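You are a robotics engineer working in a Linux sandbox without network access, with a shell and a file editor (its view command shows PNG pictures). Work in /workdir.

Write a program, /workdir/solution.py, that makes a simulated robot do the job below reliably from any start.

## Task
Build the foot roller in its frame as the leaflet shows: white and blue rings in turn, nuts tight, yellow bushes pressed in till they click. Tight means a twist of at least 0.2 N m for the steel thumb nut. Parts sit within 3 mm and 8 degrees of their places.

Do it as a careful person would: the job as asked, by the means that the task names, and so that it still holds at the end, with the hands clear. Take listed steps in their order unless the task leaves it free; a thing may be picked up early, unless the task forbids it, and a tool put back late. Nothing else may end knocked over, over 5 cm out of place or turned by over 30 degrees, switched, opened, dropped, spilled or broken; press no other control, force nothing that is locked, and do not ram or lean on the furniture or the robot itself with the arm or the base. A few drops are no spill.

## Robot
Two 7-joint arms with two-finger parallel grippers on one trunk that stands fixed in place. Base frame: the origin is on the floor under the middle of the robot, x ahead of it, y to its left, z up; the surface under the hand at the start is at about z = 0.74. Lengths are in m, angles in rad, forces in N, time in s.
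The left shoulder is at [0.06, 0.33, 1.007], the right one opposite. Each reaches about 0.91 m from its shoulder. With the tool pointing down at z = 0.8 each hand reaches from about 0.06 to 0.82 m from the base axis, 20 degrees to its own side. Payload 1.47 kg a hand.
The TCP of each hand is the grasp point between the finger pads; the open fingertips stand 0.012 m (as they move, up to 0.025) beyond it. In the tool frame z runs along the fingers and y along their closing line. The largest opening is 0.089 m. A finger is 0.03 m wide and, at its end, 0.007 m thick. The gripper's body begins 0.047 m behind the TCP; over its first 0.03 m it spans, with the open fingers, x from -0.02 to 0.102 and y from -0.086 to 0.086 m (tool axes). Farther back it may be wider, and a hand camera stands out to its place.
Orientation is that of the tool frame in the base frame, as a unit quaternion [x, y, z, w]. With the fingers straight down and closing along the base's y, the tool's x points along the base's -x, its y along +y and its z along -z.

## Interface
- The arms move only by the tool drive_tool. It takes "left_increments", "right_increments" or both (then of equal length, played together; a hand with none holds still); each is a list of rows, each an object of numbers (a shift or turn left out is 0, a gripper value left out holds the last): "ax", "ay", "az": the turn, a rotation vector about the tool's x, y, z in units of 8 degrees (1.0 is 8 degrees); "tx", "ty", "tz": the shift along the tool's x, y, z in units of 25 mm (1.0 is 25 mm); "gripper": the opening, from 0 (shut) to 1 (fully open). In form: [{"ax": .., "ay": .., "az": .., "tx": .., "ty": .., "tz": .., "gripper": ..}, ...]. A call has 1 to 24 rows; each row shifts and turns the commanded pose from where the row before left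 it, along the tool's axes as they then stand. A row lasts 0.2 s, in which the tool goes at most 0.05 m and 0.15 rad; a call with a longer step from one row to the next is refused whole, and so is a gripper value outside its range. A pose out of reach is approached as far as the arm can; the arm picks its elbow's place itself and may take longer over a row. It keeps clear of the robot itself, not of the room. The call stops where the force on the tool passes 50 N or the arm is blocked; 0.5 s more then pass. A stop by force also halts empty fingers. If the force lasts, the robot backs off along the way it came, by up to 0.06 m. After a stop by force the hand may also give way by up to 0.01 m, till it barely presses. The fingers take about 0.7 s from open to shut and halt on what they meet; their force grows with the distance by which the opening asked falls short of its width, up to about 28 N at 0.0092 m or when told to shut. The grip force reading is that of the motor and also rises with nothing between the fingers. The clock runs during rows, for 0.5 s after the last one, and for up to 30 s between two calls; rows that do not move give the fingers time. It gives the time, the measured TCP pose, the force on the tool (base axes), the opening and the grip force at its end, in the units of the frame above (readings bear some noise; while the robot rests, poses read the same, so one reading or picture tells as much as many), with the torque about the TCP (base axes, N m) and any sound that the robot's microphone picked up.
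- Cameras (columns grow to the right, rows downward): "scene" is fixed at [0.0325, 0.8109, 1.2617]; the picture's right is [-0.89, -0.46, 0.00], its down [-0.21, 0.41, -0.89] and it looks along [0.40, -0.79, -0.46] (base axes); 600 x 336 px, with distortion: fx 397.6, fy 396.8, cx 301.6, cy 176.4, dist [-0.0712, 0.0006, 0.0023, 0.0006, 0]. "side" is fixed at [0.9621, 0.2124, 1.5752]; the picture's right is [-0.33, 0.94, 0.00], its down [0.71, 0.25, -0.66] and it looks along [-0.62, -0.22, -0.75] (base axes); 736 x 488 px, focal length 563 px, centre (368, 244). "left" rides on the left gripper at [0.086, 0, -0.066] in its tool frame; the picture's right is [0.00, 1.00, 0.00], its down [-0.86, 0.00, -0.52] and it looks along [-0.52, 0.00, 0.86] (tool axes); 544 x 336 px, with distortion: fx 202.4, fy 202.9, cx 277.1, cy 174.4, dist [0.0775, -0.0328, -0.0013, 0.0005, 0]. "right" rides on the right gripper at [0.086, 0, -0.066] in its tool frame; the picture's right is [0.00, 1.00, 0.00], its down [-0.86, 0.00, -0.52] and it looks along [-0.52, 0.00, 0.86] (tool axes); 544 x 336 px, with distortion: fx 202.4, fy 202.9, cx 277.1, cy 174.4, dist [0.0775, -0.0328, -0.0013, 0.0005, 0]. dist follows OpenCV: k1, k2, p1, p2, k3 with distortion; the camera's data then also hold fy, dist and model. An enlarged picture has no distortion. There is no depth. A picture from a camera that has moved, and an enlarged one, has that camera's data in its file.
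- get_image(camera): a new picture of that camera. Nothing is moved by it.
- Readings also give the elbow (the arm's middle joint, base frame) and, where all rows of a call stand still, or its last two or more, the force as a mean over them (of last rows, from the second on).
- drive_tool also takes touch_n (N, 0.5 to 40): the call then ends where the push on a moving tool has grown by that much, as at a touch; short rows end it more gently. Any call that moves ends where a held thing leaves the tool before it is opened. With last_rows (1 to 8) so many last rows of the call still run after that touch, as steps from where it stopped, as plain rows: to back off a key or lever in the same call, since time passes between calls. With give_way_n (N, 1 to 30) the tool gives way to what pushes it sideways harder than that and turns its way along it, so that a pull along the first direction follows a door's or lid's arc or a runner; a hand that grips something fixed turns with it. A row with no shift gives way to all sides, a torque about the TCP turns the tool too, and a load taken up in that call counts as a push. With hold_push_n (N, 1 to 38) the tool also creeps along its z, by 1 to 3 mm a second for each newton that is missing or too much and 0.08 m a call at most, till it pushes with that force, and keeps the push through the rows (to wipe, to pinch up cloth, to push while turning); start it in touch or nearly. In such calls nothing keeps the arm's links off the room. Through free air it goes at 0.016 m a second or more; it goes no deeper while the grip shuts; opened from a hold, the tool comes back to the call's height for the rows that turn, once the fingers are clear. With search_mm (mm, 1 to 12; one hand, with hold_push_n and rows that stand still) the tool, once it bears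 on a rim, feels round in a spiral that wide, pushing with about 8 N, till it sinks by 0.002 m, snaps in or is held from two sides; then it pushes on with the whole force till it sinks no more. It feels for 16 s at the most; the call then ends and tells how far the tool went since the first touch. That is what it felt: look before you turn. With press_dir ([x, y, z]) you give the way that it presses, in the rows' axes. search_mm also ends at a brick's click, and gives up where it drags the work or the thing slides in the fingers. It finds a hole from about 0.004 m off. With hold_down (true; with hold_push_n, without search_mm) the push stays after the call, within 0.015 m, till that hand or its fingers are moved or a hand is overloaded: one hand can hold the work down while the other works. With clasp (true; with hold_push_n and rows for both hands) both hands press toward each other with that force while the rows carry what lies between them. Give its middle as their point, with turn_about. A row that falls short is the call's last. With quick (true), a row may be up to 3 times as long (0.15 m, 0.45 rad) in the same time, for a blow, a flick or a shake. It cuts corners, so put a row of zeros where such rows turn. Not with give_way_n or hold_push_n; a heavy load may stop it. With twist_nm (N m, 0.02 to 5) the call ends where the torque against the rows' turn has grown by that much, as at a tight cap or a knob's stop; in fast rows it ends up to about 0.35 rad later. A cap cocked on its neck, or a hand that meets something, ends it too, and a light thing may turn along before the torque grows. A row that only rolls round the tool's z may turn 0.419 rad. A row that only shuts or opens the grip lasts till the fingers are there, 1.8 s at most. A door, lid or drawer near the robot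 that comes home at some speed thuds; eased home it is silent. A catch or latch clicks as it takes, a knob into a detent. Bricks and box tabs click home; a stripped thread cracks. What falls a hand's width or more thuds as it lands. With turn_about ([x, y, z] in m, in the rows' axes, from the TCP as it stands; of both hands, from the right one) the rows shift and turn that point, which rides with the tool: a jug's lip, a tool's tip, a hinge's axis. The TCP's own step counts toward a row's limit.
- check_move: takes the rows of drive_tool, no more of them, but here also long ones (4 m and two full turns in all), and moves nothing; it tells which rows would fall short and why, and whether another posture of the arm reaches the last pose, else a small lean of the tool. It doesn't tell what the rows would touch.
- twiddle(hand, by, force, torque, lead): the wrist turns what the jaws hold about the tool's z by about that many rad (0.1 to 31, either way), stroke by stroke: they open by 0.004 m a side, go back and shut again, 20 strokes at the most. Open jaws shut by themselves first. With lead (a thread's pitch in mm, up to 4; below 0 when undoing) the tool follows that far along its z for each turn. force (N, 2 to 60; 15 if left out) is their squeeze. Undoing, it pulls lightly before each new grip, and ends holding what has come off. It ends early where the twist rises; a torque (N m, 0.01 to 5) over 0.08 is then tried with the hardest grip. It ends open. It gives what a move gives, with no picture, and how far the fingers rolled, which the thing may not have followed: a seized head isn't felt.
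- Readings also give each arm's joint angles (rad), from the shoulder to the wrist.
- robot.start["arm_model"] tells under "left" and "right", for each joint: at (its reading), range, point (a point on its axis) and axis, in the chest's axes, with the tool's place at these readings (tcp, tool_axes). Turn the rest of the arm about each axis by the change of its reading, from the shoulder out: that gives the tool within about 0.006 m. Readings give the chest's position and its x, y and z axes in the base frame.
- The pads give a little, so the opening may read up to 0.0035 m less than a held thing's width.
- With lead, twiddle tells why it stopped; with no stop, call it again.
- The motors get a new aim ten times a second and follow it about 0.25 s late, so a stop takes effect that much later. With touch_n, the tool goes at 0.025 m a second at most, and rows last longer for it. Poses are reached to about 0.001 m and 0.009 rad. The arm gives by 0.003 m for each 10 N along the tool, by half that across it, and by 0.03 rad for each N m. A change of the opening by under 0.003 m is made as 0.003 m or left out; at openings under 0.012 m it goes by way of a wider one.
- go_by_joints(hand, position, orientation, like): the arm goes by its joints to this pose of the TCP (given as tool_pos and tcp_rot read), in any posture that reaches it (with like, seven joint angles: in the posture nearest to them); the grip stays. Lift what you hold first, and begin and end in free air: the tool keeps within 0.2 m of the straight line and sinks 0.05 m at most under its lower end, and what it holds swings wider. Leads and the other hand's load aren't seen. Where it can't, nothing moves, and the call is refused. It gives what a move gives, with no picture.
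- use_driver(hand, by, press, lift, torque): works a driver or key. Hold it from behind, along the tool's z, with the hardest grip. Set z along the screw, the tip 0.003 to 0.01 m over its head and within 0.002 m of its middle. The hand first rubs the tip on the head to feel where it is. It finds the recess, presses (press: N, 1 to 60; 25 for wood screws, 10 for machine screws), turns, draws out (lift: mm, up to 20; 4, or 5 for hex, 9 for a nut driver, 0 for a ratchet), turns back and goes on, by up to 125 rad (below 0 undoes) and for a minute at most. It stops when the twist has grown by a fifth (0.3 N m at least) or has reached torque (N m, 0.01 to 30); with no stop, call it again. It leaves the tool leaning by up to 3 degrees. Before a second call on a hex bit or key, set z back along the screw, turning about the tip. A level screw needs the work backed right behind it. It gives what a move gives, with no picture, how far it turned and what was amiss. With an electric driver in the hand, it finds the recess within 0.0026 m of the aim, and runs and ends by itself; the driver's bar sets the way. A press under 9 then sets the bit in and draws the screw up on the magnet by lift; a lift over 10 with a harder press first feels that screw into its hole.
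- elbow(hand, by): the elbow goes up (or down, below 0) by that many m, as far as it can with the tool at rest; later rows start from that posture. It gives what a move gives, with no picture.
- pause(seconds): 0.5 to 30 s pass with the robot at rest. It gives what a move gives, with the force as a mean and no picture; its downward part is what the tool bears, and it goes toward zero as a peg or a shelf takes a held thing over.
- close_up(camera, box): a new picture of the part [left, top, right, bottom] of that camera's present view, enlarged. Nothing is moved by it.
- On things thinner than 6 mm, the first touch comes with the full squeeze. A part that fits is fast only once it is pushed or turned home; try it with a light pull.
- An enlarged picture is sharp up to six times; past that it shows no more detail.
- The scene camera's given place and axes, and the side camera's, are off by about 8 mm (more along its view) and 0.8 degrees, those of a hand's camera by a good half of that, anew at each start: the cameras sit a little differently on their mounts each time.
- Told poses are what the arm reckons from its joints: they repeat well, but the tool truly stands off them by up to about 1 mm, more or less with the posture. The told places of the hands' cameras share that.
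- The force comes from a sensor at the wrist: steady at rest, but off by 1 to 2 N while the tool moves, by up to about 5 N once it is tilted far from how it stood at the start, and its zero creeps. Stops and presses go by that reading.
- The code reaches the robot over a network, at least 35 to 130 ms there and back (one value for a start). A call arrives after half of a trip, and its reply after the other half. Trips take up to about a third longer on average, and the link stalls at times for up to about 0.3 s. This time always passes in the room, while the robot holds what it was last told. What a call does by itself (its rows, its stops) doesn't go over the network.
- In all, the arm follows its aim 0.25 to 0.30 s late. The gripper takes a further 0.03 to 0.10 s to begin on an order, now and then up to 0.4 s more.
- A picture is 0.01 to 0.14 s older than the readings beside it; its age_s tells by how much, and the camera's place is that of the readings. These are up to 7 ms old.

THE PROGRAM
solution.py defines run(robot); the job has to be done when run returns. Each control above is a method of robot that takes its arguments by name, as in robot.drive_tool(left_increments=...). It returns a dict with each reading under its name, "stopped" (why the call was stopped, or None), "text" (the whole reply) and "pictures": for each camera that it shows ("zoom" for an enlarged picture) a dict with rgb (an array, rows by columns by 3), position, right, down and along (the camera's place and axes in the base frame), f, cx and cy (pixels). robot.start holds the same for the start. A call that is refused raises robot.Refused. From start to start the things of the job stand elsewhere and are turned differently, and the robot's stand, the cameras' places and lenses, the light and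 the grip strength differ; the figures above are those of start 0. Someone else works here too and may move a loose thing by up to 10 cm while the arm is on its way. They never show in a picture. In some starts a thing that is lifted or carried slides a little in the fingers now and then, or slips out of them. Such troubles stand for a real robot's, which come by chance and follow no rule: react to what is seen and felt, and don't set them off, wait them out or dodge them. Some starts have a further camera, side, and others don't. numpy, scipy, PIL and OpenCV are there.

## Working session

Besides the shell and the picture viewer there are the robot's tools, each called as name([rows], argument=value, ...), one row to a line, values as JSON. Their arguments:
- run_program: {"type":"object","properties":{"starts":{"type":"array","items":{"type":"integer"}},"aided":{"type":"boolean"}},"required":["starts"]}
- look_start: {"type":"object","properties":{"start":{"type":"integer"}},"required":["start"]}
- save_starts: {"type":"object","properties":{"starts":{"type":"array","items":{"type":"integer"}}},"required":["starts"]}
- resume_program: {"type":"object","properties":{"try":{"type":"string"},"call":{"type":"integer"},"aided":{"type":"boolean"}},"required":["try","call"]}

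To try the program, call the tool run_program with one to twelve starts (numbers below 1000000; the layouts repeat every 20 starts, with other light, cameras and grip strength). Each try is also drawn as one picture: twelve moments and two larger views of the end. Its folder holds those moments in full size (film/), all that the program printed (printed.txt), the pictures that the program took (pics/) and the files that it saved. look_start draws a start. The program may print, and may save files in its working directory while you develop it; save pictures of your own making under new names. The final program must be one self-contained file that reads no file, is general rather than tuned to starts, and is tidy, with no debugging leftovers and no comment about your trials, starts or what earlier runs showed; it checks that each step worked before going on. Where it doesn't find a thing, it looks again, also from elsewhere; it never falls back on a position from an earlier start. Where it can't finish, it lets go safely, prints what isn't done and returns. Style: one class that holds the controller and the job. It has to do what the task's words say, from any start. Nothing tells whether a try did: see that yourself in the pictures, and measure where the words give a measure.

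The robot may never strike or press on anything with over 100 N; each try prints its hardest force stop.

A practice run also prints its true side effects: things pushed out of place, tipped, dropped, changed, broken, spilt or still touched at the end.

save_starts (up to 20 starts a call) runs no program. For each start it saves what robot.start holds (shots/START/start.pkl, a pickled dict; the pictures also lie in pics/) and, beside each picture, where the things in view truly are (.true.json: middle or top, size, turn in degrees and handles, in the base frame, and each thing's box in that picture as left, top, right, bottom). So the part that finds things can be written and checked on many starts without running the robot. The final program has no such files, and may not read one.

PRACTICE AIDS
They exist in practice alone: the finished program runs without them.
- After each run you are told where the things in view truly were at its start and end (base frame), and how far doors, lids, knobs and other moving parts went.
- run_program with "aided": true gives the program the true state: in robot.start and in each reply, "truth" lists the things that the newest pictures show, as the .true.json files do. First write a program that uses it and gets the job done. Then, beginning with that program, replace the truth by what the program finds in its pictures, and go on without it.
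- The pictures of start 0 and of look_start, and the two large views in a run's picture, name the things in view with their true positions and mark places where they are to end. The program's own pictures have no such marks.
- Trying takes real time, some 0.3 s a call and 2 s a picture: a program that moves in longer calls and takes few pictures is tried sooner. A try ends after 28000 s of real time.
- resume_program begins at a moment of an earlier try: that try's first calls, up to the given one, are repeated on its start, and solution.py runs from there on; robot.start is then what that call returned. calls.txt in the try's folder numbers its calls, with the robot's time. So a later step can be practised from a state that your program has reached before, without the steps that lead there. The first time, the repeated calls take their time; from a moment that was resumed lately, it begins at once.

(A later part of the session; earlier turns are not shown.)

run_program(starts=[140,141,142,143,144,145,146,147,148,150,151,152])

```text
start 140: the program ran to its end; ended at 1056 s after 393 calls; force stops 0; side effects: none; picture: runs/044_start140/film.png
truly, at the start (base frame, m): hexagon shaft middle [0.275, -0.015, 0.815], turned -90.0 degrees; knobbed ring middle [0.488, -0.132, 0.749], turned -122.0 degrees; ribbed ring middle [0.243, -0.406, 0.749], turned -174.0 degrees; knobbed ring middle [0.508, 0.088, 0.749], turned 133.0 degrees; ribbed ring middle [0.204, -0.029, 0.749], turned -101.0 degrees; knobbed ring middle [0.531, 0.363, 0.749], turned 121.0 degrees; hexagon shaft middle [0.275, -0.085, 0.815], turned -90.0 degrees; ribbed ring middle [0.307, -0.364, 0.749], turned 50.0 degrees; knobbed ring middle [0.247, 0.103, 0.749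], turned 70.0 degrees; ribbed ring middle [0.442, -0.216, 0.749], turned -68.0 degrees; knobbed ring middle [0.527, 0.181, 0.749], turned 70.0 degrees; ribbed ring middle [0.296, -0.216, 0.749], turned -44.0 degrees; side plate middle [0.356, 0.314, 0.745], turned -97.0 degrees; flanged bush middle [0.415, 0.149, 0.748], turned 54.0 degrees; steel thumb nut middle [0.525, -0.267, 0.747], turned -94.0 degrees; flanged bush middle [0.384, -0.241, 0.748], turned -35.0 degrees
truly, at the end (base frame, m): hexagon shaft middle [0.405, -0.02, 0.823], turned -91.0 degrees; knobbed ring middle [0.405, -0.02, 0.781], turned -121.0 degrees; ribbed ring middle [0.405, -0.08, 0.853], turned -122.0 degrees; knobbed ring middle [0.405, -0.08, 0.799], turned 58.0 degrees; ribbed ring middle [0.405, -0.08, 0.817], turned -62.0 degrees; knobbed ring middle [0.405, -0.02, 0.853], turned 59.0 degrees; hexagon shaft middle [0.405, -0.08, 0.823], turned -92.0 degrees; ribbed ring middle [0.405, -0.02, 0.835], turned 59.0 degrees; knobbed ring middle [0.405, -0.02, 0.817], turned 59.0 degrees; ribbed ring middle [0.405, -0.08, 0.781], turned -62.0 degrees; knobbed ring middle [0.405, -0.08, 0.835], turned 60.0 degrees; ribbed ring middle [0.405, -0.02, 0.799], turned -61.0 degrees; side plate middle [0.406, -0.05, 0.869], turned -90.0 degrees; flanged bush middle [0.406, -0.08, 0.877], turned 25.0 degrees; steel thumb nut middle [0.405, 0.026, 0.882], turned 19.0 degrees; flanged bush middle [0.405, -0.02, 0.877], turned 9.0 degrees
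fitted 17 calls 393

start 141: the program ran to its end; ended at 1186 s after 437 calls; force stops 0; side effects: none; picture: runs/044_start141/film.png
truly, at the start (base frame, m): hexagon shaft middle [0.425, -0.015, 0.815], turned -90.0 degrees; knobbed ring middle [0.581, 0.125, 0.749], turned -110.0 degrees; ribbed ring middle [0.651, -0.196, 0.749], turned -52.0 degrees; knobbed ring middle [0.483, 0.097, 0.749], turned -82.0 degrees; ribbed ring middle [0.444, -0.146, 0.749], turned 55.0 degrees; knobbed ring middle [0.771, 0.285, 0.749], turned -81.0 degrees; hexagon shaft middle [0.425, -0.085, 0.815], turned -90.0 degrees; ribbed ring middle [0.602, -0.29, 0.749], turned -154.0 degrees; knobbed ring middle [0.665, 0.041, 0.749], turned -130.0 degrees; ribbed ring middle [0.62, -0.036, 0.749], turned 81.0 degrees; knobbed ring middle [0.683, 0.281, 0.749], turned -135.0 degrees; ribbed ring middle [0.458, -0.26, 0.749], turned -21.0 degrees; side plate middle [0.399, 0.249, 0.745], turned 93.0 degrees; flanged bush middle [0.387, -0.37, 0.748], turned -115.0 degrees; steel thumb nut middle [0.536, -0.238, 0.747], turned -161.0 degrees; flanged bush middle [0.482, -0.356, 0.748], turned -21.0 degrees
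truly, at the end (base frame, m): hexagon shaft middle [0.555, -0.019, 0.823], turned -90.0 degrees; knobbed ring middle [0.555, -0.019, 0.817], turned -120.0 degrees; ribbed ring middle [0.555, -0.08, 0.817], turned -59.0 degrees; knobbed ring middle [0.555, -0.079, 0.799], turned -64.0 degrees; ribbed ring middle [0.555, -0.019, 0.799], turned 0.0 degrees; knobbed ring middle [0.555, -0.019, 0.853], turned -120.0 degrees; hexagon shaft middle [0.555, -0.079, 0.823], turned -89.0 degrees; ribbed ring middle [0.555, -0.08, 0.853], turned -119.0 degrees; knobbed ring middle [0.555, -0.019, 0.781], turned -120.0 degrees; ribbed ring middle [0.555, -0.079, 0.781], turned 178.0 degrees; knobbed ring middle [0.555, -0.08, 0.835], turned -179.0 degrees; ribbed ring middle [0.555, -0.019, 0.835], turned 120.0 degrees; side plate middle [0.556, -0.049, 0.869], turned 90.0 degrees; flanged bush middle [0.556, -0.079, 0.877], turned -39.0 degrees; steel thumb nut middle [0.555, 0.026, 0.882], turned -143.0 degrees; flanged bush middle [0.556, -0.019, 0.877], turned 37.0 degrees
Trying again: the blue ring has slipped out of the fingers.
fitted 17 calls 437

start 142: the program ran to its end; ended at 1142 s after 394 calls; force stops 0; side effects: none; picture: runs/044_start142/film.png
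truly, at the start (base frame, m): hexagon shaft middle [0.325, 0.035, 0.815], turned -90.0 degrees; knobbed ring middle [0.529, 0.19, 0.749], turned -100.0 degrees; ribbed ring middle [0.34, -0.148, 0.749], turned 154.0 degrees; knobbed ring middle [0.459, 0.275, 0.749], turned 13.0 degrees; ribbed ring middle [0.545, 0.013, 0.749], turned -158.0 degrees; knobbed ring middle [0.613, 0.288, 0.749], turned -166.0 degrees; hexagon shaft middle [0.325, -0.035, 0.815], turned -90.0 degrees; ribbed ring middle [0.542, -0.062, 0.749], turned -83.0 degrees; knobbed ring middle [0.445, 0.162, 0.749], turned 61.0 degrees; ribbed ring middle [0.459, -0.167, 0.749], turned -46.0 degrees; knobbed ring middle [0.444, 0.504, 0.749], turned 3.0 degrees; ribbed ring middle [0.3, -0.356, 0.749], turned 24.0 degrees; side plate middle [0.308, 0.298, 0.745], turned 66.0 degrees; flanged bush middle [0.272, -0.288, 0.748], turned -103.0 degrees; steel thumb nut middle [0.377, -0.083, 0.747], turned 179.0 degrees; flanged bush middle [0.591, -0.293, 0.748], turned -41.0 degrees
truly, at the end (base frame, m): hexagon shaft middle [0.455, 0.03, 0.823], turned -93.0 degrees; knobbed ring middle [0.455, -0.03, 0.799], turned -120.0 degrees; ribbed ring middle [0.455, 0.03, 0.835], turned 177.0 degrees; knobbed ring middle [0.455, 0.03, 0.817], turned -3.0 degrees; ribbed ring middle [0.455, -0.03, 0.781], turned 180.0 degrees; knobbed ring middle [0.455, -0.03, 0.835], turned 180.0 degrees; hexagon shaft middle [0.455, -0.03, 0.823], turned -90.0 degrees; ribbed ring middle [0.455, 0.03, 0.799], turned -61.0 degrees; knobbed ring middle [0.455, 0.03, 0.781], turned 56.0 degrees; ribbed ring middle [0.455, -0.03, 0.817], turned 0.0 degrees; knobbed ring middle [0.455, 0.03, 0.853], turned -63.0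 degrees; ribbed ring middle [0.455, -0.03, 0.853], turned 60.0 degrees; side plate middle [0.455, 0.0, 0.869], turned 90.0 degrees; flanged bush middle [0.455, -0.03, 0.877], turned -88.0 degrees; steel thumb nut middle [0.455, 0.076, 0.882], turned -180.0 degrees; flanged bush middle [0.455, 0.03, 0.877], turned 18.0 degrees
fitted 17 calls 394

start 143: the program ran to its end; ended at 1023 s after 383 calls; force stops 0; side effects: none; picture: runs/044_start143/film.png
truly, at the start (base frame, m): hexagon shaft middle [0.375, 0.135, 0.815], turned -90.0 degrees; knobbed ring middle [0.519, 0.286, 0.749], turned -94.0 degrees; ribbed ring middle [0.424, 0.155, 0.749], turned -94.0 degrees; knobbed ring middle [0.44, 0.249, 0.749], turned 54.0 degrees; ribbed ring middle [0.565, -0.049, 0.749], turned 101.0 degrees; knobbed ring middle [0.5, 0.564, 0.749], turned -35.0 degrees; hexagon shaft middle [0.375, 0.065, 0.815], turned -90.0 degrees; ribbed ring middle [0.496, -0.261, 0.749], turned -60.0 degrees; knobbed ring middle [0.369, 0.478, 0.749], turned -21.0 degrees; ribbed ring middle [0.38, -0.289, 0.749], turned 64.0 degrees; knobbed ring middle [0.61, 0.449, 0.749], turned 178.0 degrees; ribbed ring middle [0.493, -0.125, 0.749], turned -105.0 degrees; side plate middle [0.358, 0.287, 0.745], turned 93.0 degrees; flanged bush middle [0.615, -0.101, 0.748], turned -98.0 degrees; steel thumb nut middle [0.47, -0.039, 0.747], turned 105.0 degrees; flanged bush middle [0.417, -0.211, 0.748], turned -110.0 degrees
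truly, at the end (base frame, m): hexagon shaft middle [0.505, 0.13, 0.823], turned -90.0 degrees; knobbed ring middle [0.505, 0.071, 0.799], turned -120.0 degrees; ribbed ring middle [0.505, 0.071, 0.781], turned 0.0 degrees; knobbed ring middle [0.506, 0.13, 0.781], turned 60.0 degrees; ribbed ring middle [0.506, 0.13, 0.799], turned 60.0 degrees; knobbed ring middle [0.506, 0.13, 0.853], turned 180.0 degrees; hexagon shaft middle [0.505, 0.071, 0.823], turned -90.0 degrees; ribbed ring middle [0.506, 0.13, 0.835], turned -60.0 degrees; knobbed ring middle [0.505, 0.07, 0.835], turned -60.0 degrees; ribbed ring middle [0.505, 0.071, 0.853], turned 60.0 degrees; knobbed ring middle [0.506, 0.13, 0.817], turned 120.0 degrees; ribbed ring middle [0.505, 0.071, 0.817], turned -120.0 degrees; side plate middle [0.505, 0.101, 0.869], turned 90.0 degrees; flanged bush middle [0.506, 0.131, 0.877], turned -56.0 degrees; steel thumb nut middle [0.505, 0.176, 0.882], turned 111.0 degrees; flanged bush middle [0.505, 0.071, 0.877], turned -65.0 degrees
fitted 17 calls 383

start 144: the program ran to its end; ended at 1175 s after 453 calls; force stops 1, the hardest at 50 N; side effects: none; picture: runs/044_start144/film.png
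truly, at the start (base frame, m): hexagon shaft middle [0.375, -0.015, 0.815], turned -90.0 degrees; knobbed ring middle [0.638, 0.01, 0.749], turned -90.0 degrees; ribbed ring middle [0.514, -0.258, 0.749], turned 24.0 degrees; knobbed ring middle [0.555, 0.336, 0.749], turned -135.0 degrees; ribbed ring middle [0.382, -0.49, 0.749], turned 122.0 degrees; knobbed ring middle [0.4, 0.107, 0.749], turned 121.0 degrees; hexagon shaft middle [0.375, -0.085, 0.815], turned -90.0 degrees; ribbed ring middle [0.653, -0.113, 0.749], turned 136.0 degrees; knobbed ring middle [0.437, -0.102, 0.749], turned -83.0 degrees; ribbed ring middle [0.53, -0.352, 0.749], turned -82.0 degrees; knobbed ring middle [0.74, 0.121, 0.749], turned -38.0 degrees; ribbed ring middle [0.576, -0.165, 0.749], turned -143.0 degrees; side plate middle [0.457, 0.283, 0.745], turned -84.0 degrees; flanged bush middle [0.313, 0.045, 0.748], turned 104.0 degrees; steel thumb nut middle [0.304, -0.099, 0.747], turned 173.0 degrees; flanged bush middle [0.571, -0.074, 0.748], turned 65.0 degrees
truly, at the end (base frame, m): hexagon shaft middle [0.506, -0.02, 0.823], turned -90.0 degrees; knobbed ring middle [0.505, -0.08, 0.799], turned -60.0 degrees; ribbed ring middle [0.505, -0.08, 0.817], turned 59.0 degrees; knobbed ring middle [0.506, -0.02, 0.853], turned -180.0 degrees; ribbed ring middle [0.505, -0.08, 0.853], turned 179.0 degrees; knobbed ring middle [0.506, -0.02, 0.817], turned 120.0 degrees; hexagon shaft middle [0.505, -0.08, 0.823], turned -91.0 degrees; ribbed ring middle [0.506, -0.02, 0.799], turned 120.0 degrees; knobbed ring middle [0.506, -0.02, 0.781], turned -60.0 degrees; ribbed ring middle [0.506, -0.02, 0.835], turned -60.0 degrees; knobbed ring middle [0.505, -0.08, 0.835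], turned -61.0 degrees; ribbed ring middle [0.505, -0.08, 0.781], turned -62.0 degrees; side plate middle [0.506, -0.05, 0.869], turned -90.0 degrees; flanged bush middle [0.506, -0.08, 0.877], turned 101.0 degrees; steel thumb nut middle [0.505, 0.026, 0.882], turned 162.0 degrees; flanged bush middle [0.506, -0.02, 0.877], turned -20.0 degrees
Trying again: the white ring has slipped out of the fingers.
fitted 17 calls 453

start 145: the program ran to its end; ended at 1068 s after 397 calls; force stops 0; side effects: none; picture: runs/044_start145/film.png
truly, at the start (base frame, m): hexagon shaft middle [0.325, 0.085, 0.815], turned -90.0 degrees; knobbed ring middle [0.545, 0.284, 0.749], turned -124.0 degrees; ribbed ring middle [0.413, -0.221, 0.749], turned -120.0 degrees; knobbed ring middle [0.538, 0.112, 0.749], turned 128.0 degrees; ribbed ring middle [0.559, -0.074, 0.749], turned 171.0 degrees; knobbed ring middle [0.581, 0.419, 0.749], turned 112.0 degrees; hexagon shaft middle [0.325, 0.015, 0.815], turned -90.0 degrees; ribbed ring middle [0.296, -0.211, 0.749], turned -142.0 degrees; knobbed ring middle [0.303, -0.094, 0.749], turned -120.0 degrees; ribbed ring middle [0.339, -0.348, 0.749], turned -162.0 degrees; knobbed ring middle [0.423, 0.22, 0.749], turned 120.0 degrees; ribbed ring middle [0.525, -0.453, 0.749], turned -23.0 degrees; side plate middle [0.338, 0.355, 0.745], turned -85.0 degrees; flanged bush middle [0.259, 0.045, 0.748], turned 114.0 degrees; steel thumb nut middle [0.423, -0.298, 0.747], turned -108.0 degrees; flanged bush middle [0.382, 0.104, 0.748], turned -177.0 degrees
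truly, at the end (base frame, m): hexagon shaft middle [0.455, 0.08, 0.823], turned -90.0 degrees; knobbed ring middle [0.455, 0.02, 0.835], turned 180.0 degrees; ribbed ring middle [0.455, 0.08, 0.799], turned -120.0 degrees; knobbed ring middle [0.455, 0.08, 0.781], turned 60.0 degrees; ribbed ring middle [0.456, 0.02, 0.781], turned 180.0 degrees; knobbed ring middle [0.455, 0.08, 0.853], turned 60.0 degrees; hexagon shaft middle [0.455, 0.02, 0.823], turned -90.0 degrees; ribbed ring middle [0.456, 0.02, 0.817], turned -120.0 degrees; knobbed ring middle [0.455, 0.08, 0.817], turned -120.0 degrees; ribbed ring middle [0.455, 0.08, 0.835], turned -120.0 degrees; knobbed ring middle [0.456, 0.02, 0.799], turned 180.0 degrees; ribbed ring middle [0.456, 0.02, 0.853], turned 0.0 degrees; side plate middle [0.455, 0.05, 0.869], turned -90.0 degrees; flanged bush middle [0.455, 0.02, 0.877], turned 122.0 degrees; steel thumb nut middle [0.455, 0.126, 0.882], turned -72.0 degrees; flanged bush middle [0.455, 0.08, 0.877], turned -134.0 degrees
fitted 17 calls 397

start 146: the program ran to its end; ended at 1070 s after 403 calls; force stops 0; side effects: none; picture: runs/044_start146/film.png
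truly, at the start (base frame, m): hexagon shaft middle [0.425, 0.085, 0.815], turned -90.0 degrees; knobbed ring middle [0.655, 0.187, 0.749], turned -76.0 degrees; ribbed ring middle [0.477, -0.263, 0.749], turned 169.0 degrees; knobbed ring middle [0.534, 0.196, 0.749], turned 49.0 degrees; ribbed ring middle [0.511, -0.352, 0.749], turned -173.0 degrees; knobbed ring middle [0.656, 0.428, 0.749], turned -118.0 degrees; hexagon shaft middle [0.425, 0.015, 0.815], turned -90.0 degrees; ribbed ring middle [0.54, -0.246, 0.749], turned 160.0 degrees; knobbed ring middle [0.427, 0.25, 0.749], turned 108.0 degrees; ribbed ring middle [0.655, -0.035, 0.749], turned -177.0 degrees; knobbed ring middle [0.687, 0.292, 0.749], turned 31.0 degrees; ribbed ring middle [0.64, -0.355, 0.749], turned -60.0 degrees; side plate middle [0.491, 0.469, 0.745], turned -144.0 degrees; flanged bush middle [0.715, -0.302, 0.748], turned -131.0 degrees; steel thumb nut middle [0.371, -0.228, 0.747], turned -103.0 degrees; flanged bush middle [0.635, 0.036, 0.748], turned 67.0 degrees
truly, at the end (base frame, m): hexagon shaft middle [0.555, 0.08, 0.823], turned -91.0 degrees; knobbed ring middle [0.555, 0.08, 0.781], turned -61.0 degrees; ribbed ring middle [0.555, 0.021, 0.817], turned -180.0 degrees; knobbed ring middle [0.555, 0.021, 0.799], turned 0.0 degrees; ribbed ring middle [0.555, 0.08, 0.835], turned -120.0 degrees; knobbed ring middle [0.555, 0.08, 0.853], turned -180.0 degrees; hexagon shaft middle [0.555, 0.02, 0.823], turned -90.0 degrees; ribbed ring middle [0.555, 0.08, 0.799], turned 179.0 degrees; knobbed ring middle [0.555, 0.08, 0.817], turned 59.0 degrees; ribbed ring middle [0.555, 0.021, 0.781], turned 178.0 degrees; knobbed ring middle [0.555, 0.021, 0.835], turned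 0.0 degrees; ribbed ring middle [0.555, 0.021, 0.853], turned 0.0 degrees; side plate middle [0.556, 0.05, 0.869], turned 90.0 degrees; flanged bush middle [0.556, 0.02, 0.877], turned -79.0 degrees; steel thumb nut middle [0.555, -0.026, 0.882], turned -89.0 degrees; flanged bush middle [0.556, 0.08, 0.877], turned 79.0 degrees
Trying again: the white ring is no longer where it was.
fitted 17 calls 403

start 147: the program ran to its end; ended at 1046 s after 379 calls; force stops 0; side effects: none; picture: runs/044_start147/film.png
truly, at the start (base frame, m): hexagon shaft middle [0.325, 0.035, 0.815], turned -90.0 degrees; knobbed ring middle [0.544, 0.052, 0.749], turned 11.0 degrees; ribbed ring middle [0.38, -0.221, 0.749], turned 130.0 degrees; knobbed ring middle [0.541, 0.134, 0.749], turned 11.0 degrees; ribbed ring middle [0.325, -0.286, 0.749], turned -14.0 degrees; knobbed ring middle [0.587, 0.429, 0.749], turned -105.0 degrees; hexagon shaft middle [0.325, -0.035, 0.815], turned -90.0 degrees; ribbed ring middle [0.661, -0.367, 0.749], turned 155.0 degrees; knobbed ring middle [0.355, 0.405, 0.749], turned 4.0 degrees; ribbed ring middle [0.509, -0.452, 0.749], turned 89.0 degrees; knobbed ring middle [0.261, 0.014, 0.749], turned -75.0 degrees; ribbed ring middle [0.547, -0.075, 0.749], turned 156.0 degrees; side plate middle [0.456, 0.271, 0.745], turned -154.0 degrees; flanged bush middle [0.315, 0.14, 0.748], turned -109.0 degrees; steel thumb nut middle [0.372, -0.519, 0.747], turned -143.0 degrees; flanged bush middle [0.408, -0.155, 0.748], turned -29.0 degrees
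truly, at the end (base frame, m): hexagon shaft middle [0.455, 0.03, 0.823], turned -90.0 degrees; knobbed ring middle [0.455, 0.03, 0.781], turned 2.0 degrees; ribbed ring middle [0.455, 0.03, 0.799], turned 122.0 degrees; knobbed ring middle [0.455, -0.03, 0.799], turned 61.0 degrees; ribbed ring middle [0.455, -0.03, 0.817], turned 3.0 degrees; knobbed ring middle [0.455, 0.03, 0.853], turned -120.0 degrees; hexagon shaft middle [0.455, -0.03, 0.823], turned -89.0 degrees; ribbed ring middle [0.455, 0.03, 0.835], turned 180.0 degrees; knobbed ring middle [0.455, -0.03, 0.835], turned -60.0 degrees; ribbed ring middle [0.455, -0.03, 0.853], turned 121.0 degrees; knobbed ring middle [0.455, 0.03, 0.817], turned -180.0 degrees; ribbed ring middle [0.455, -0.03, 0.781], turned 121.0 degrees; side plate middle [0.455, 0.0, 0.869], turned 90.0 degrees; flanged bush middle [0.455, -0.03, 0.877], turned -138.0 degrees; steel thumb nut middle [0.455, -0.076, 0.882], turned -68.0 degrees; flanged bush middle [0.455, 0.03, 0.877], turned -42.0 degrees
fitted 17 calls 379

start 148: the program ran to its end; ended at 1148 s after 440 calls; force stops 0; side effects: none; picture: runs/044_start148/film.png
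truly, at the start (base frame, m): hexagon shaft middle [0.425, 0.035, 0.815], turned -90.0 degrees; knobbed ring middle [0.357, -0.005, 0.749], turned 179.0 degrees; ribbed ring middle [0.37, -0.428, 0.749], turned -125.0 degrees; knobbed ring middle [0.522, 0.186, 0.749], turned -172.0 degrees; ribbed ring middle [0.528, -0.441, 0.749], turned -5.0 degrees; knobbed ring middle [0.615, 0.41, 0.749], turned 159.0 degrees; hexagon shaft middle [0.425, -0.035, 0.815], turned -90.0 degrees; ribbed ring middle [0.669, -0.258, 0.749], turned -39.0 degrees; knobbed ring middle [0.444, 0.097, 0.749], turned 86.0 degrees; ribbed ring middle [0.696, -0.105, 0.749], turned -87.0 degrees; knobbed ring middle [0.525, 0.459, 0.749], turned 178.0 degrees; ribbed ring middle [0.526, -0.312, 0.749], turned -48.0 degrees; side plate middle [0.428, 0.243, 0.745], turned -83.0 degrees; flanged bush middle [0.45, -0.314, 0.748], turned -44.0 degrees; steel thumb nut middle [0.597, -0.243, 0.747], turned -36.0 degrees; flanged bush middle [0.422, -0.107, 0.748], turned 154.0 degrees
truly, at the end (base frame, m): hexagon shaft middle [0.555, 0.031, 0.823], turned -90.0 degrees; knobbed ring middle [0.555, 0.03, 0.817], turned -120.0 degrees; ribbed ring middle [0.555, -0.029, 0.853], turned -60.0 degrees; knobbed ring middle [0.555, -0.03, 0.799], turned 180.0 degrees; ribbed ring middle [0.555, 0.03, 0.835], turned 59.0 degrees; knobbed ring middle [0.555, 0.03, 0.853], turned 120.0 degrees; hexagon shaft middle [0.555, -0.029, 0.823], turned -90.0 degrees; ribbed ring middle [0.555, 0.03, 0.799], turned 0.0 degrees; knobbed ring middle [0.555, 0.03, 0.781], turned 120.0 degrees; ribbed ring middle [0.555, -0.03, 0.781], turned -120.0 degrees; knobbed ring middle [0.555, -0.029, 0.835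], turned 119.0 degrees; ribbed ring middle [0.555, -0.029, 0.817], turned 59.0 degrees; side plate middle [0.555, 0.001, 0.869], turned -90.0 degrees; flanged bush middle [0.555, -0.029, 0.877], turned 20.0 degrees; steel thumb nut middle [0.555, -0.075, 0.882], turned 1.0 degrees; flanged bush middle [0.555, 0.031, 0.877], turned 151.0 degrees
Trying again: the blue ring has slipped out of the fingers.
Trying again: the white ring has slipped out of the fingers.
fitted 17 calls 440

start 150: the program ran to its end; ended at 1043 s after 385 calls; force stops 0; side effects: none; picture: runs/044_start150/film.png
truly, at the start (base frame, m): hexagon shaft middle [0.375, 0.085, 0.815], turned -90.0 degrees; knobbed ring middle [0.484, 0.352, 0.749], turned 119.0 degrees; ribbed ring middle [0.471, -0.287, 0.749], turned 61.0 degrees; knobbed ring middle [0.507, 0.527, 0.749], turned 100.0 degrees; ribbed ring middle [0.348, -0.099, 0.749], turned 40.0 degrees; knobbed ring middle [0.486, 0.218, 0.749], turned 42.0 degrees; hexagon shaft middle [0.375, 0.015, 0.815], turned -90.0 degrees; ribbed ring middle [0.733, -0.189, 0.749], turned 112.0 degrees; knobbed ring middle [0.602, 0.111, 0.749], turned 44.0 degrees; ribbed ring middle [0.322, 0.06, 0.749], turned 142.0 degrees; knobbed ring middle [0.347, 0.436, 0.749], turned -128.0 degrees; ribbed ring middle [0.556, -0.113, 0.749], turned -158.0 degrees; side plate middle [0.342, 0.258, 0.745], turned 97.0 degrees; flanged bush middle [0.627, -0.002, 0.748], turned 41.0 degrees; steel thumb nut middle [0.374, -0.265, 0.747], turned -90.0 degrees; flanged bush middle [0.652, -0.324, 0.748], turned 24.0 degrees
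truly, at the end (base frame, m): hexagon shaft middle [0.505, 0.081, 0.823], turned -90.0 degrees; knobbed ring middle [0.506, 0.081, 0.817], turned 62.0 degrees; ribbed ring middle [0.505, 0.02, 0.853], turned 60.0 degrees; knobbed ring middle [0.506, 0.081, 0.853], turned 59.0 degrees; ribbed ring middle [0.506, 0.021, 0.817], turned 60.0 degrees; knobbed ring middle [0.505, 0.021, 0.799], turned -60.0 degrees; hexagon shaft middle [0.505, 0.021, 0.823], turned -90.0 degrees; ribbed ring middle [0.506, 0.081, 0.835], turned 179.0 degrees; knobbed ring middle [0.505, 0.081, 0.781], turned 60.0 degrees; ribbed ring middle [0.505, 0.081, 0.799], turned -120.0 degrees; knobbed ring middle [0.505, 0.02, 0.835], turned -180.0 degrees; ribbed ring middle [0.505, 0.021, 0.781], turned -120.0 degrees; side plate middle [0.505, 0.051, 0.869], turned 90.0 degrees; flanged bush middle [0.506, 0.081, 0.877], turned 71.0 degrees; steel thumb nut middle [0.505, -0.026, 0.882], turned -73.0 degrees; flanged bush middle [0.505, 0.021, 0.877], turned 83.0 degrees
Trying again: the blue ring is no longer where it was.
fitted 17 calls 385

start 151: the program ran to its end; ended at 1020 s after 396 calls; force stops 0; side effects: none; picture: runs/044_start151/film.png
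truly, at the start (base frame, m): hexagon shaft middle [0.275, 0.035, 0.815], turned -90.0 degrees; knobbed ring middle [0.525, -0.056, 0.749], turned 87.0 degrees; ribbed ring middle [0.293, -0.134, 0.749], turned 93.0 degrees; knobbed ring middle [0.537, 0.079, 0.749], turned -130.0 degrees; ribbed ring middle [0.498, -0.245, 0.749], turned 83.0 degrees; knobbed ring middle [0.462, 0.225, 0.749], turned -34.0 degrees; hexagon shaft middle [0.275, -0.035, 0.815], turned -90.0 degrees; ribbed ring middle [0.295, -0.263, 0.749], turned -141.0 degrees; knobbed ring middle [0.33, 0.109, 0.749], turned 80.0 degrees; ribbed ring middle [0.416, -0.25, 0.749], turned 130.0 degrees; knobbed ring middle [0.456, 0.351, 0.749], turned -20.0 degrees; ribbed ring middle [0.469, -0.473, 0.749], turned 9.0 degrees; side plate middle [0.314, 0.28, 0.745], turned -108.0 degrees; flanged bush middle [0.363, -0.143, 0.748], turned 39.0 degrees; steel thumb nut middle [0.492, -0.155, 0.747], turned 104.0 degrees; flanged bush middle [0.313, -0.44, 0.748], turned 30.0 degrees
truly, at the end (base frame, m): hexagon shaft middle [0.405, 0.031, 0.823], turned -90.0 degrees; knobbed ring middle [0.405, -0.029, 0.799], turned 180.0 degrees; ribbed ring middle [0.405, -0.03, 0.781], turned 60.0 degrees; knobbed ring middle [0.405, 0.03, 0.817], turned -119.0 degrees; ribbed ring middle [0.405, -0.029, 0.817], turned 122.0 degrees; knobbed ring middle [0.405, -0.03, 0.835], turned -60.0 degrees; hexagon shaft middle [0.405, -0.029, 0.823], turned -90.0 degrees; ribbed ring middle [0.405, 0.031, 0.835], turned -120.0 degrees; knobbed ring middle [0.405, 0.03, 0.781], turned 1.0 degrees; ribbed ring middle [0.405, 0.03, 0.799], turned 121.0 degrees; knobbed ring middle [0.405, 0.031, 0.853], turned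 -60.0 degrees; ribbed ring middle [0.405, -0.029, 0.853], turned 60.0 degrees; side plate middle [0.405, 0.001, 0.869], turned -90.0 degrees; flanged bush middle [0.405, 0.031, 0.877], turned 100.0 degrees; steel thumb nut middle [0.405, 0.076, 0.882], turned 127.0 degrees; flanged bush middle [0.405, -0.029, 0.877], turned 124.0 degrees
Trying again: the white ring is no longer where it was.
fitted 17 calls 396

start 152: the program ran to its end; ended at 1032 s after 386 calls; force stops 0; side effects: none; picture: runs/044_start152/film.png
truly, at the start (base frame, m): hexagon shaft middle [0.325, -0.065, 0.815], turned -90.0 degrees; knobbed ring middle [0.535, 0.191, 0.749], turned 73.0 degrees; ribbed ring middle [0.558, -0.214, 0.749], turned 8.0 degrees; knobbed ring middle [0.534, 0.335, 0.749], turned -141.0 degrees; ribbed ring middle [0.404, -0.343, 0.749], turned 137.0 degrees; knobbed ring middle [0.441, 0.319, 0.749], turned 53.0 degrees; hexagon shaft middle [0.325, -0.135, 0.815], turned -90.0 degrees; ribbed ring middle [0.566, -0.279, 0.749], turned -111.0 degrees; knobbed ring middle [0.403, 0.04, 0.749], turned 13.0 degrees; ribbed ring middle [0.595, -0.075, 0.749], turned 105.0 degrees; knobbed ring middle [0.588, 0.083, 0.749], turned 111.0 degrees; ribbed ring middle [0.313, -0.53, 0.749], turned -144.0 degrees; side plate middle [0.389, 0.174, 0.745], turned 48.0 degrees; flanged bush middle [0.303, -0.429, 0.748], turned -168.0 degrees; steel thumb nut middle [0.62, -0.378, 0.747], turned 130.0 degrees; flanged bush middle [0.388, -0.037, 0.748], turned 144.0 degrees
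truly, at the end (base frame, m): hexagon shaft middle [0.455, -0.07, 0.823], turned -90.0 degrees; knobbed ring middle [0.455, -0.07, 0.817], turned 60.0 degrees; ribbed ring middle [0.455, -0.07, 0.799], turned 0.0 degrees; knobbed ring middle [0.455, -0.07, 0.853], turned 179.0 degrees; ribbed ring middle [0.455, -0.07, 0.835], turned 179.0 degrees; knobbed ring middle [0.455, -0.13, 0.835], turned 0.0 degrees; hexagon shaft middle [0.455, -0.13, 0.823], turned -90.0 degrees; ribbed ring middle [0.455, -0.13, 0.817], turned -60.0 degrees; knobbed ring middle [0.455, -0.07, 0.781], turned -60.0 degrees; ribbed ring middle [0.455, -0.13, 0.781], turned 120.0 degrees; knobbed ring middle [0.455, -0.13, 0.799], turned 120.0 degrees; ribbed ring middle [0.455, -0.13, 0.853], turned -61.0 degrees; side plate middle [0.455, -0.1, 0.869], turned 90.0 degrees; flanged bush middle [0.455, -0.13, 0.877], turned -79.0 degrees; steel thumb nut middle [0.455, -0.024, 0.882], turned -175.0 degrees; flanged bush middle [0.455, -0.07, 0.877], turned 124.0 degrees
fitted 17 calls 386
```

```bash
cd /workdir; grep -n "stopped" runs/044_start144/log.txt | grep -v "twidd\|touch_n" | cut -c1-300; n=$(grep -n "50 N\|passed" runs/044_start144/log.txt | head -1 | cut -d: -f1); sed -n "$((n-14)),$((n+8))p" runs/044_start144/log.txt | cut -c1-290; grep -l "force stops [1-9]" runs/*/* 2>/dev/null | head
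```

```text
275:  #250 drive l t480 r9  p[638.3, 42.6, 799.6] F[-0.1, 0.5, -0.4] M[-0.08, -0.01, 0.0] g0.0 q[0.4, 0.8, 0.1, 1.4, -0.1, 1.0, -0.5] stopped in row 7 (left hand): the held thing left the tool; the commanded pose is now the measured one
470:  #425 drive r t1123 r10 {'hold_push_n': 27} p[505.6, -19.8, 909.7] F[-0.9, 0.0, 1.1] M[-0.01, 0.02, -0.01] g12.8 q[0.3, 0.3, 0.4, 1.8, -0.1, 1.0, -0.9] heard: snap | stops so far: 1, the hardest at 50 N | stopped in row 8 (right hand): the force on the tool passed its limit at 50 N (the reading
  #411 drive r t1098 r6 {'touch_n': 6} p[644.6, -67.6, 773.9] F[-0.1, 0.1, -0.2] M[-0.04, -0.01, -0.01] g37.2 q[0.3, 0.8, 0.2, 1.4, -0.2, 0.9, -0.5] 
  #412 drive r t1099 r1  p[644.7, -67.5, 773.9] F[-0.3, 0.0, -0.2] M[-0.02, -0.03, -0.01] g24.8 q[0.3, 0.8, 0.2, 1.4, -0.2, 0.9, -0.5] 
  #413 drive r t1101 r6  p[644.5, -67.3, 809.2] F[-0.1, 0.1, -0.3] M[-0.02, -0.01, -0.01] g24.8 q[0.3, 0.8, 0.2, 1.4, -0.2, 1.0, -0.5] 
  #414 drive r t1103 r6  p[612.0, -36.1, 809.1] F[-0.3, 0.0, -0.3] M[-0.01, -0.04, -0.02] g24.8 q[0.3, 0.7, 0.3, 1.5, -0.2, 0.9, -0.9] 
  #415 drive r t1107 r14  p[504.6, -21.1, 931.8] F[-0.1, 0.1, -0.2] M[-0.03, -0.01, -0.01] g24.8 q[0.3, 0.3, 0.4, 1.8, -0.1, 1.1, -0.9] 
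 fit98 check_held bush 0.92 d[0.7, -0.6, -0.8, 0.2, -0.6, 0.0] at[504.0, -21.8, 914.7]
  #417 drive r t1108 r3  p[505.6, -20.1, 932.3] F[-0.1, -0.1, -0.3] M[0.0, -0.01, -0.01] g24.8 q[0.3, 0.3, 0.4, 1.8, -0.1, 1.1, -0.9] 
  #418 drive r t1111 r11 {'touch_n': 10} p[505.6, -19.7, 903.9] F[-1.0, -1.8, 6.6] M[-0.11, 0.08, -0.01] g24.8 q[0.3, 0.3, 0.4, 1.8, -0.1, 1.0, -0.9] 
  #419 drive r t1113 r1  p[505.5, -19.8, 903.9] F[-0.4, 0.0, -0.3] M[-0.02, -0.05, -0.01] g36.8 q[0.3, 0.3, 0.4, 1.8, -0.1, 1.0, -0.9] 
  #420 drive r t1114 r3  p[505.0, -19.5, 920.1] F[-0.1, 0.1, 0.0] M[-0.01, -0.01, -0.02] g36.8 q[0.3, 0.3, 0.4, 1.8, -0.1, 1.0, -0.9] 
  #421 drive r t1115 r3  p[505.9, -19.7, 923.1] F[-0.3, 0.0, -0.1] M[-0.02, -0.03, -0.01] g36.8 q[0.3, 0.3, 0.4, 1.8, -0.1, 1.0, -0.9] 
  #422 drive r t1117 r4  p[504.0, -21.3, 924.3] F[-0.2, 0.3, -0.1] M[-0.06, -0.03, -0.01] g12.8 q[0.3, 0.3, 0.4, 1.8, -0.1, 1.1, -0.9] 
  #423 drive r t1119 r6 {'touch_n': 4} p[504.0, -21.1, 911.0] F[-0.2, 0.3, 0.5] M[-0.04, -0.03, -0.01] g12.8 q[0.3, 0.3, 0.4, 1.8, -0.1, 1.0, -0.9] stopped in row 6 (right hand): the force on the tool changed by as much as was asked; the commanded pose now lies on the row's line, as far al
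  #424 drive r t1121 r10 {'hold_push_n': 18} p[504.7, -20.7, 910.7] F[-5.8, -4.3, 17.6] M[-0.14, 0.14, 0.0] g13.6 q[0.3, 0.3, 0.4, 1.8, -0.1, 1.0, -0.9] 
  #425 drive r t1123 r10 {'hold_push_n': 27} p[505.6, -19.8, 909.7] F[-0.9, 0.0, 1.1] M[-0.01, 0.02, -0.01] g12.8 q[0.3, 0.3, 0.4, 1.8, -0.1, 1.0, -0.9] heard: snap | stops so far: 1, the hardest at 50 N | stopped in row 8 (right hand): the force on the tool passed its limit at 50 N (the r
  #426 drive r t1125 r6  p[504.7, -21.6, 980.1] F[-0.4, 0.0, -0.2] M[-0.01, -0.05, -0.01] g36.8 q[0.3, 0.2, 0.4, 1.7, -0.1, 1.2, -0.9] stops so far: 1, the hardest at 50 N
 fit99 on_spindle bush 0.88 d[-0.8, 1.0, 0.5, -0.0, -0.2, 0.0] at[505.4, -19.9, 886.1]
ADD 16 yellow bush -30 call 427
  #428 drive r t1129 r16  p[329.0, -519.6, 1028.7] F[-0.1, 0.2, -0.1] M[-0.04, -0.01, -0.01] g36.8 q[-0.3, -0.5, -0.3, 2.3, -0.1, 1.3, -1.2] stops so far: 1, the hardest at 50 N
  #429 drive l t1133 r15  p[271.8, 88.9, 940.0] F[0.0, 0.2, -0.5] M[-0.02, 0.01, -0.04] g88.4 q[0.6, -0.8, 0.2, 2.8, 0.2, 0.8, -0.2] stops so far: 1, the hardest at 50 N
 things wh82(752,28) th77(288,4) ye84(312,46)
 fit100 locate bush 0.84 d[1.3, -0.6, -1.1, 0.0, 0.0, 0.0] at[313.3, 45.4, 754.9]
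 plan left yaw90 lean0 room13 direct True
```

```bash
cd /workdir; cp -r src dev/src_v2; awk 'length>120' src/*.py
```

```text
(no output)
```

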